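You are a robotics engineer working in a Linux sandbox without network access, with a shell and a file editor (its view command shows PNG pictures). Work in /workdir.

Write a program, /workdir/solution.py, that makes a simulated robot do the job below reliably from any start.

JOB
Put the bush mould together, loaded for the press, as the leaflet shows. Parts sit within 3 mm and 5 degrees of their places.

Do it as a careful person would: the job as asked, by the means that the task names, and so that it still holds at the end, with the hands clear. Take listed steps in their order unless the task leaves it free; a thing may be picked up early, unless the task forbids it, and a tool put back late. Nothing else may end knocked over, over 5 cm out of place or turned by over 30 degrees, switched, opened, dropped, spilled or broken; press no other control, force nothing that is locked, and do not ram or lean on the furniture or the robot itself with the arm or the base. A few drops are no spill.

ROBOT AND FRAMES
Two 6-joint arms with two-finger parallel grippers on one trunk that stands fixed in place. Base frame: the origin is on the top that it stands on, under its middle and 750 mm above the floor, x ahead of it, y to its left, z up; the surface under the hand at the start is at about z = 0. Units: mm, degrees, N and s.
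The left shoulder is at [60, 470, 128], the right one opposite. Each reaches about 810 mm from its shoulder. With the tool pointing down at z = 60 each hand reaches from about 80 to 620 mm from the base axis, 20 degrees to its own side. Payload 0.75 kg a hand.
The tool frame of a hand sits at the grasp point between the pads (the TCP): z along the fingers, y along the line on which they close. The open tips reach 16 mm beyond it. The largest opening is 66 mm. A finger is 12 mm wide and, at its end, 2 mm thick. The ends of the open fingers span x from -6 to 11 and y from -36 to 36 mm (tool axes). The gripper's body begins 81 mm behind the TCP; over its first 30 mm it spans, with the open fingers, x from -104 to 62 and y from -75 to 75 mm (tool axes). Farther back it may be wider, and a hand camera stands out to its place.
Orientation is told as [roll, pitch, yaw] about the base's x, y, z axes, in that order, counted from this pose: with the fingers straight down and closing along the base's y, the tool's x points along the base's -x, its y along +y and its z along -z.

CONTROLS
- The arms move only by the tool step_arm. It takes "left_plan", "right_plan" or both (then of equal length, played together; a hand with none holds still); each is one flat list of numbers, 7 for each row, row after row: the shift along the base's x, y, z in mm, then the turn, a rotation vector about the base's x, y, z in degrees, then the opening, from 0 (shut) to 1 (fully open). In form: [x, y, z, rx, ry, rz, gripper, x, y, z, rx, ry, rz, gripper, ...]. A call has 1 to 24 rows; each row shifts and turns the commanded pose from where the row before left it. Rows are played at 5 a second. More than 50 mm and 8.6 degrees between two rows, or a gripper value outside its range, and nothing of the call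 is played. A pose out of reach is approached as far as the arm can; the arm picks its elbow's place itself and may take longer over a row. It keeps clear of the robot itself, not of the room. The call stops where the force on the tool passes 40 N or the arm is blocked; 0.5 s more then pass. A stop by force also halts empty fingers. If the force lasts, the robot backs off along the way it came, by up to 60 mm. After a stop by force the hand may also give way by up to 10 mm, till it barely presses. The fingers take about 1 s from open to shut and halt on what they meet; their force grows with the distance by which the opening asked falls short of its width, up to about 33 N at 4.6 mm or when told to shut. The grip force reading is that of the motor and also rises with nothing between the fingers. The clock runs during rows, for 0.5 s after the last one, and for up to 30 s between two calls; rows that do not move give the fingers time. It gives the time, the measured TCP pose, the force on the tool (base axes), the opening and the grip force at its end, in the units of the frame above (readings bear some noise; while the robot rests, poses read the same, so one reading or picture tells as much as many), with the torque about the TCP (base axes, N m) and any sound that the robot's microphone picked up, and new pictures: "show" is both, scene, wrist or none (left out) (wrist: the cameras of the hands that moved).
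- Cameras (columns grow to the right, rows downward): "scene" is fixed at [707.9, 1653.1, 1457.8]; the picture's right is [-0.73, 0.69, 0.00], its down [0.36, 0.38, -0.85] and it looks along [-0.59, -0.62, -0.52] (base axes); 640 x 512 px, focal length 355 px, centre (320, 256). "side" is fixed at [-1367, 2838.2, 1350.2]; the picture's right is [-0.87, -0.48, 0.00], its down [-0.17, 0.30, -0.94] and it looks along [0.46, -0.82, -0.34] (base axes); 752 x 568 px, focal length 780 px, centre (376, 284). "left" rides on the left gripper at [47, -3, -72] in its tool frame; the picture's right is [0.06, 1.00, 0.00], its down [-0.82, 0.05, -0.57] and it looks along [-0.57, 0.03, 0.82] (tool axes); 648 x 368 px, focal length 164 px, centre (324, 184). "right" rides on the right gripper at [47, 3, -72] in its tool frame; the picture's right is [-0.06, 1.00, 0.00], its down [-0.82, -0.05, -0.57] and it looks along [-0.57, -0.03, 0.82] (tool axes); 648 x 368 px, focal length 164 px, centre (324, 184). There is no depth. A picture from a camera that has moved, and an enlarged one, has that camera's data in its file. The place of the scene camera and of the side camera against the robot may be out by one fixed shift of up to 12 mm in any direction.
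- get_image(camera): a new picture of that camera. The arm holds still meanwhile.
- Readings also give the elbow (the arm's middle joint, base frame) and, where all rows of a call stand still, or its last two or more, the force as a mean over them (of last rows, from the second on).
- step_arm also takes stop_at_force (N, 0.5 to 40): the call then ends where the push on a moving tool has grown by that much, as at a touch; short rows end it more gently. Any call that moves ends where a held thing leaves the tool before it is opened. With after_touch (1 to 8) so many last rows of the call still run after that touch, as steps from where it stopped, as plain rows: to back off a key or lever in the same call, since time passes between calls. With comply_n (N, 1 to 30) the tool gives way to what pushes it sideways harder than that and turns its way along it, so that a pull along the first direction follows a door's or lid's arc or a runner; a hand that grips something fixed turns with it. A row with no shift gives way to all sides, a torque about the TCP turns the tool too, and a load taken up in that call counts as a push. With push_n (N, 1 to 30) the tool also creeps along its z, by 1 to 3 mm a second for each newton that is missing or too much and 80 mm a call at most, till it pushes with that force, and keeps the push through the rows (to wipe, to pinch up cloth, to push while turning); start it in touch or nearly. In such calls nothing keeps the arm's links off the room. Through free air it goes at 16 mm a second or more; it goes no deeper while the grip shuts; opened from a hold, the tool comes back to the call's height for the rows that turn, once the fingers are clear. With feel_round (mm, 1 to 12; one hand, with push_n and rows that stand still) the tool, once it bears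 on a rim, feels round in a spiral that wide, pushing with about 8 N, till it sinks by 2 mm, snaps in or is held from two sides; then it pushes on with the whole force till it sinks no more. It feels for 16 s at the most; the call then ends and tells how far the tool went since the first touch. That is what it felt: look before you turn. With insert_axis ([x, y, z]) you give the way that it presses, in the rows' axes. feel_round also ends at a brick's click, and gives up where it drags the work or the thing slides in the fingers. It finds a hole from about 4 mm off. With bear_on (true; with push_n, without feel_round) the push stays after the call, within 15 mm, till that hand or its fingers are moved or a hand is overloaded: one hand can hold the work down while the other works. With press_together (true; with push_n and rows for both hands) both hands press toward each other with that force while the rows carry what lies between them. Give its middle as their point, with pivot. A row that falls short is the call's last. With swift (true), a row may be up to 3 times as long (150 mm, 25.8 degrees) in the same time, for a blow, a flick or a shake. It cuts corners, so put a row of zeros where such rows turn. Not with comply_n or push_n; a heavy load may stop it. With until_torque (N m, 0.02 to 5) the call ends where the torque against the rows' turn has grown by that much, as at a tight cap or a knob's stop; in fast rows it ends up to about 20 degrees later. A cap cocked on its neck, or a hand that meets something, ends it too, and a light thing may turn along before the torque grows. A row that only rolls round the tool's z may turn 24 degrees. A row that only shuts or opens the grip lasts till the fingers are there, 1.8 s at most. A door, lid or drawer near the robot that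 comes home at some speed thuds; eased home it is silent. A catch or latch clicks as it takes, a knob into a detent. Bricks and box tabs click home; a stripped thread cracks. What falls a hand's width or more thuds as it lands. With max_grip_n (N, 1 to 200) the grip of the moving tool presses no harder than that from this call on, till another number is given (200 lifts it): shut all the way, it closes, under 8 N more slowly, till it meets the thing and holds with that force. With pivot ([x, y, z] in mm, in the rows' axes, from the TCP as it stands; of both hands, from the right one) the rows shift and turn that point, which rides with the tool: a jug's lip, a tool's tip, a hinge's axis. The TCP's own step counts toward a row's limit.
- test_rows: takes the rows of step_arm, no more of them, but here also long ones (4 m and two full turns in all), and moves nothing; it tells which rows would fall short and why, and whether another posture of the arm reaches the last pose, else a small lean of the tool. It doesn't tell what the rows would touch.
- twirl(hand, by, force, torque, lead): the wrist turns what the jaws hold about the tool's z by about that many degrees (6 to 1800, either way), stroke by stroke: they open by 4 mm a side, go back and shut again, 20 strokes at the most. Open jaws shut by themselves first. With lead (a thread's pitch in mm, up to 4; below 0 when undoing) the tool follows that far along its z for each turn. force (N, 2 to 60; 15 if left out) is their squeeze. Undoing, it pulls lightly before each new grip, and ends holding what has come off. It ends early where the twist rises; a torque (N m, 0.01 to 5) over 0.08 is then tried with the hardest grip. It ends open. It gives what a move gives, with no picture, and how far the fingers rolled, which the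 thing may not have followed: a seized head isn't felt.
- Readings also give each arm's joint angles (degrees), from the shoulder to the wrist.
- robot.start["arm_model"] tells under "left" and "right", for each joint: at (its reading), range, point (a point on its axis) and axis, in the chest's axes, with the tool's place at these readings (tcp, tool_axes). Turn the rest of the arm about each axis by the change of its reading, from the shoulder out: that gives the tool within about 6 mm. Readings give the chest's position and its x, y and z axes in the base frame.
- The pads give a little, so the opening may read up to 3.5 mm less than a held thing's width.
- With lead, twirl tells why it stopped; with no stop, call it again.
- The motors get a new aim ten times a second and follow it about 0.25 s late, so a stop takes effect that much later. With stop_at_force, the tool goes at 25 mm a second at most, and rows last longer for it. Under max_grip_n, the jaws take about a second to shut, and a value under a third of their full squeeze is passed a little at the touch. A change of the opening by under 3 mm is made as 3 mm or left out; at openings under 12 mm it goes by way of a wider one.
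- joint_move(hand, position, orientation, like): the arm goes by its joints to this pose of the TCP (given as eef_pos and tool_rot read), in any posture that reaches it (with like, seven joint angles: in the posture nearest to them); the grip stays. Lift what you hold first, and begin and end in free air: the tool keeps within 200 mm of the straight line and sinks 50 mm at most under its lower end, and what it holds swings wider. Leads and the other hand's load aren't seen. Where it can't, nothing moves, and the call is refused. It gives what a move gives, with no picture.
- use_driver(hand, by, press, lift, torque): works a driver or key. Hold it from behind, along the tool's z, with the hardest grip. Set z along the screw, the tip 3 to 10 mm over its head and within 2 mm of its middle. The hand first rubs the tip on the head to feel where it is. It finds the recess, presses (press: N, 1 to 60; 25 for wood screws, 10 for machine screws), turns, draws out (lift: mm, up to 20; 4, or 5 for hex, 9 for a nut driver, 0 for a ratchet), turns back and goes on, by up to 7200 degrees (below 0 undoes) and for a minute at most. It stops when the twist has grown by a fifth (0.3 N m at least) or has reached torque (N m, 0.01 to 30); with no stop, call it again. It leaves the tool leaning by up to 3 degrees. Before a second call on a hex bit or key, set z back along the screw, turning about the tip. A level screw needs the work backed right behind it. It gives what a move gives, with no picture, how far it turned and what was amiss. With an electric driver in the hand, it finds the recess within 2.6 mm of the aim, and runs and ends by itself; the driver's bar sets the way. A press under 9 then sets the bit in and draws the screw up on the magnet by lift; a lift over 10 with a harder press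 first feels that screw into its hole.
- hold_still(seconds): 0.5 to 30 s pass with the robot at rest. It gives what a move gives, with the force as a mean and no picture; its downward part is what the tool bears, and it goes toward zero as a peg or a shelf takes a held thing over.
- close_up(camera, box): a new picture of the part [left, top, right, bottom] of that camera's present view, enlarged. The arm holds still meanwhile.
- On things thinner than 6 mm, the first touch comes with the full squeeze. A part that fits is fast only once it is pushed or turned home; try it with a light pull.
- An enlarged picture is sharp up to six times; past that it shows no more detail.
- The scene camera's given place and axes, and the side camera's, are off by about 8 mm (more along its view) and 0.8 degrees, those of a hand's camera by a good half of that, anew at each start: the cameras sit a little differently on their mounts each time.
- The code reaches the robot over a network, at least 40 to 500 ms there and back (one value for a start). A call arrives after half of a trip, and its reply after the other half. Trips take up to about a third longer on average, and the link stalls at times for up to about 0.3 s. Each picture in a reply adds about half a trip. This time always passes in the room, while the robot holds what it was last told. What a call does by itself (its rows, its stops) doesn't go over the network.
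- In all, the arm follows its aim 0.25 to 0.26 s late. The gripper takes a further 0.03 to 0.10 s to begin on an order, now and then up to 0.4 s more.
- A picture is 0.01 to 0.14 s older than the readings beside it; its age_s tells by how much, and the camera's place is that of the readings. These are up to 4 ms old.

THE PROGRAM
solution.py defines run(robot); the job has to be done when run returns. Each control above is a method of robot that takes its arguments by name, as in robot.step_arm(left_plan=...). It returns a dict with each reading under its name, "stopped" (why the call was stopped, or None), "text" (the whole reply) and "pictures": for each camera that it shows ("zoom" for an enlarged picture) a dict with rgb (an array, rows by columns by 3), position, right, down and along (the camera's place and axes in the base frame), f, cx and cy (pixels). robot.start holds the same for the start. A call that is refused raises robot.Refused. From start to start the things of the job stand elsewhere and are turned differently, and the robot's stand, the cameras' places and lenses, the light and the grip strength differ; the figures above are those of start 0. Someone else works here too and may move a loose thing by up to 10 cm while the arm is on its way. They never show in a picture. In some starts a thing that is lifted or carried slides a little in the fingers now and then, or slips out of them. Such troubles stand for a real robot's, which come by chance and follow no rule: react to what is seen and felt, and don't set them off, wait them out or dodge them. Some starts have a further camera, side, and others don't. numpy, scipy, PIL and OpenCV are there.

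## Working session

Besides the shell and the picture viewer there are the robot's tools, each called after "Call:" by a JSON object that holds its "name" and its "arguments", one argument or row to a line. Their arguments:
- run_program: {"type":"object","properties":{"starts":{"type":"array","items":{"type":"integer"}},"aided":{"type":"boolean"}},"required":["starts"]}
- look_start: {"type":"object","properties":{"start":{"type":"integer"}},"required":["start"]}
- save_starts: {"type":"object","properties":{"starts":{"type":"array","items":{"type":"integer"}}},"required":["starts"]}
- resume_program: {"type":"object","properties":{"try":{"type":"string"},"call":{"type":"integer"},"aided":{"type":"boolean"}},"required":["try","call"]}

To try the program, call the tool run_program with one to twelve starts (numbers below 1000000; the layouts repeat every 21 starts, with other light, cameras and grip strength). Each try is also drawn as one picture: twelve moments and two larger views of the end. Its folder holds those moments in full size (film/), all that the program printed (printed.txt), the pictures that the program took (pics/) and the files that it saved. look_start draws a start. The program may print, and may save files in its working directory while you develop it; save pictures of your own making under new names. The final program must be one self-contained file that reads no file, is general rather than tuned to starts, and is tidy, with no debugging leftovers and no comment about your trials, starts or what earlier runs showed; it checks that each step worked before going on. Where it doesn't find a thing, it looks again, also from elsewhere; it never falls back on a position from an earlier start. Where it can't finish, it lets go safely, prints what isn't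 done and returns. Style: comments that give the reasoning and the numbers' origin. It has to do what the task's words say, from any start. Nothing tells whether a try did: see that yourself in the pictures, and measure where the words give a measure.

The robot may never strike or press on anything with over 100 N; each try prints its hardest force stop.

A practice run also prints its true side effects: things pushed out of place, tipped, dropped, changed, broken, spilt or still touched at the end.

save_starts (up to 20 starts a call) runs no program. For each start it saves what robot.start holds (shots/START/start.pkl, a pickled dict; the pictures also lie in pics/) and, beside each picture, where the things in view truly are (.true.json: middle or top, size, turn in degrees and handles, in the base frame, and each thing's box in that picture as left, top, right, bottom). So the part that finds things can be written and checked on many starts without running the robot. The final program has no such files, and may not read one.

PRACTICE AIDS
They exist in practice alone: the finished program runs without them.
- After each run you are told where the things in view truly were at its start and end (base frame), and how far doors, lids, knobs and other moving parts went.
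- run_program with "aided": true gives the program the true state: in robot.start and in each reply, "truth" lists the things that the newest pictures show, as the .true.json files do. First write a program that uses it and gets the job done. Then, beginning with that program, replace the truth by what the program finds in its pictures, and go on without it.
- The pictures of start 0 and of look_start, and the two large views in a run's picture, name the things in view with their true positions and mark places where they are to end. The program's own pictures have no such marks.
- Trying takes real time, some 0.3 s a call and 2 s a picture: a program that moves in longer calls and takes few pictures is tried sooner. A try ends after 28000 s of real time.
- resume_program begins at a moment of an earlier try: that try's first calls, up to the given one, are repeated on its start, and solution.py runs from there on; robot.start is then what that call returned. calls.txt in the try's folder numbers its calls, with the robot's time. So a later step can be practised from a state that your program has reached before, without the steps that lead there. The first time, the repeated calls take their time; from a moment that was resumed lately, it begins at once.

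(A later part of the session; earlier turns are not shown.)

View /tmp/w.png

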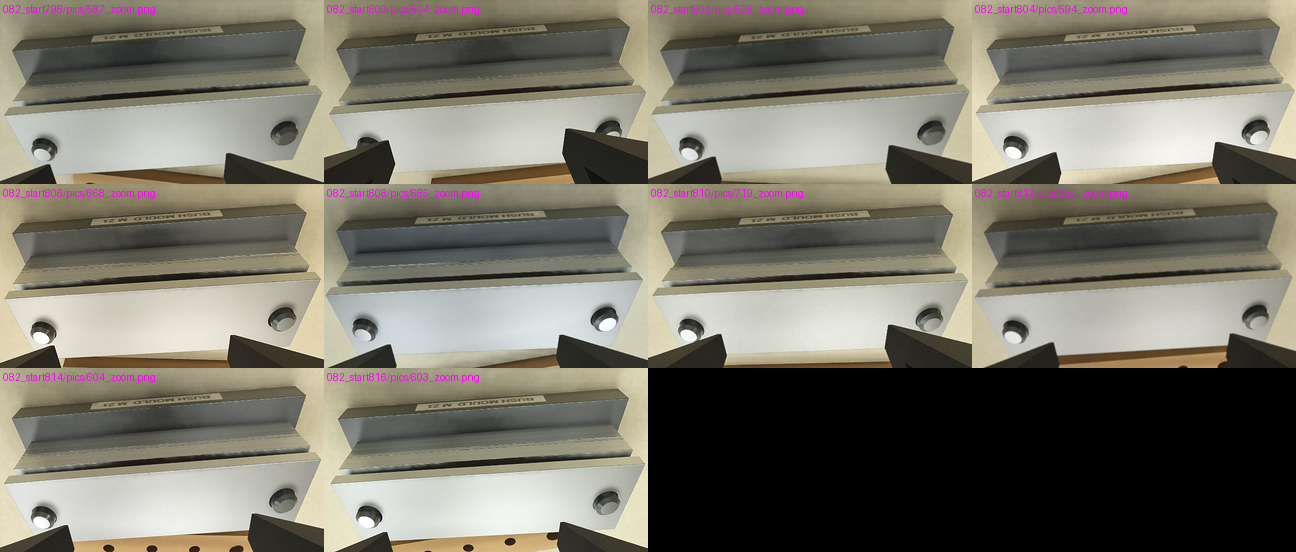

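View /tmp/v.png

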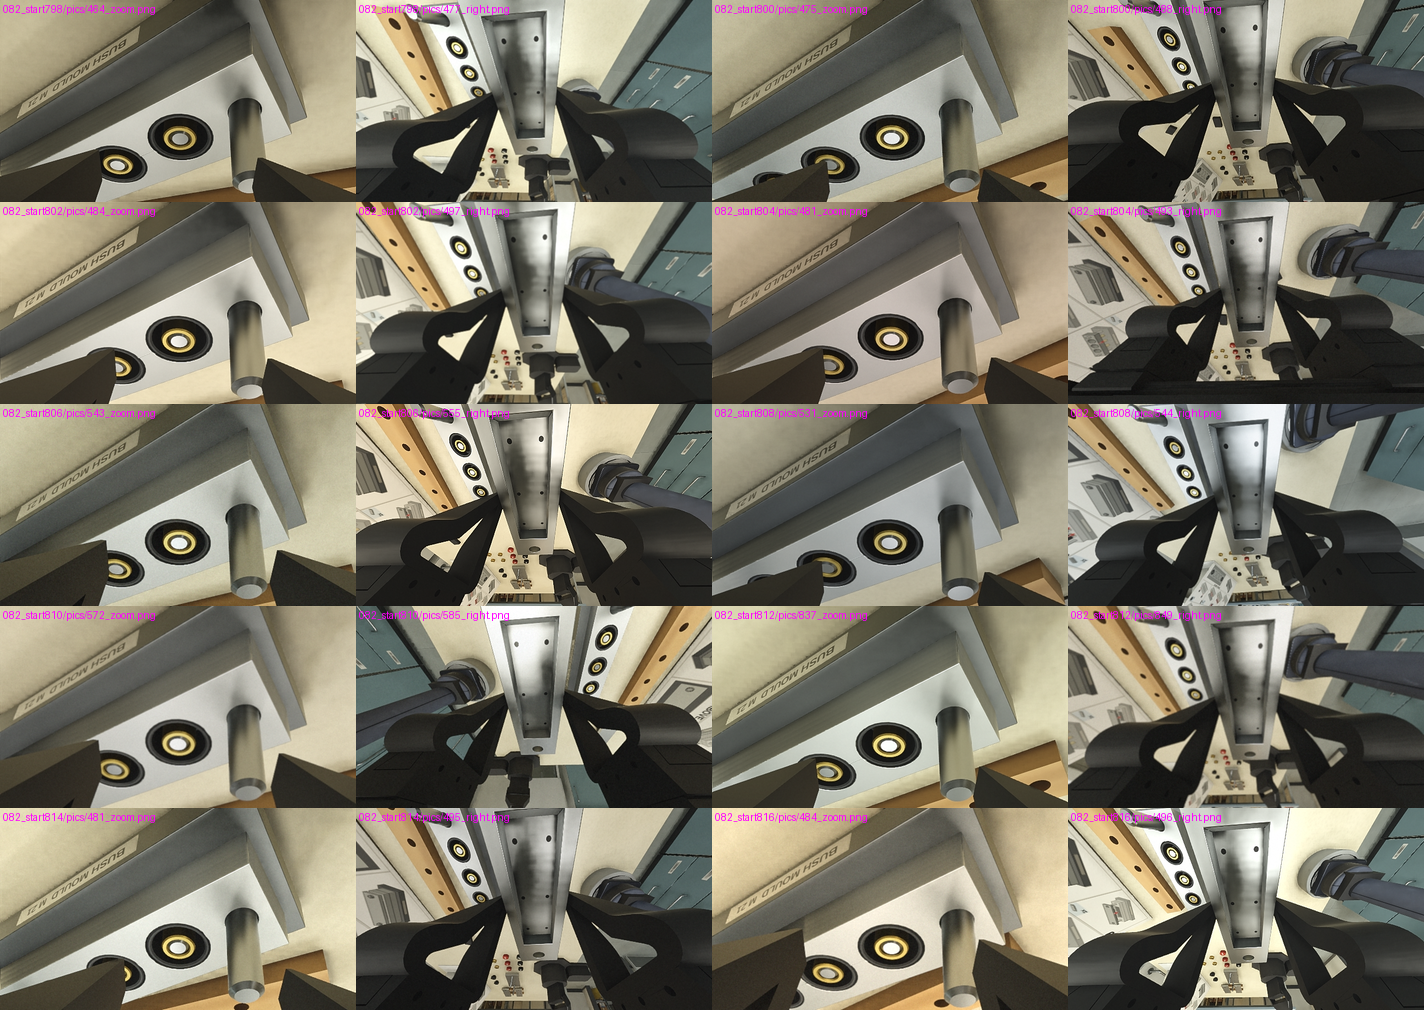

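View /workdir/runs/082_start812/film.png

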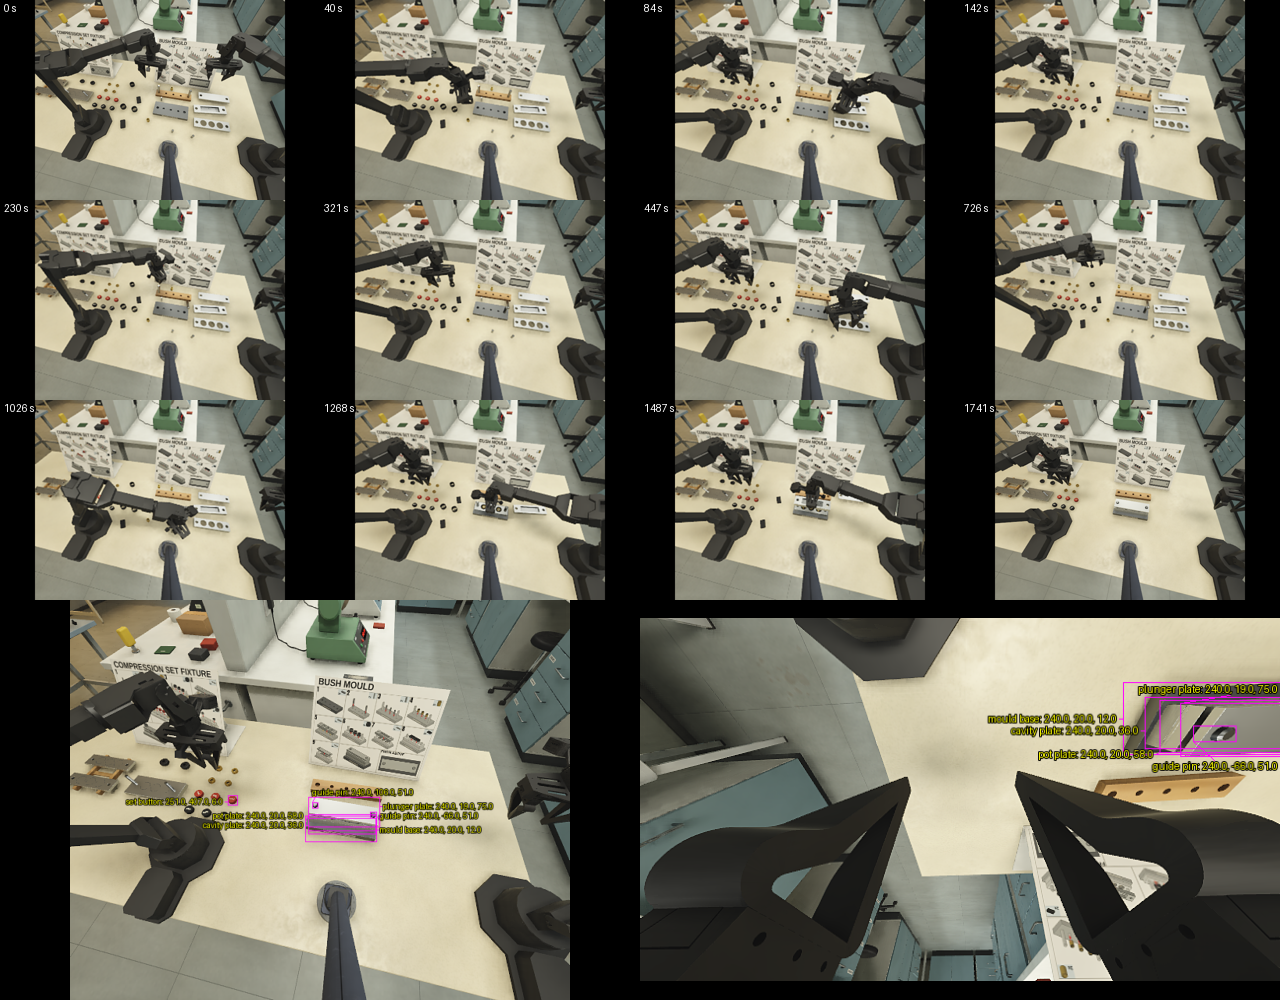

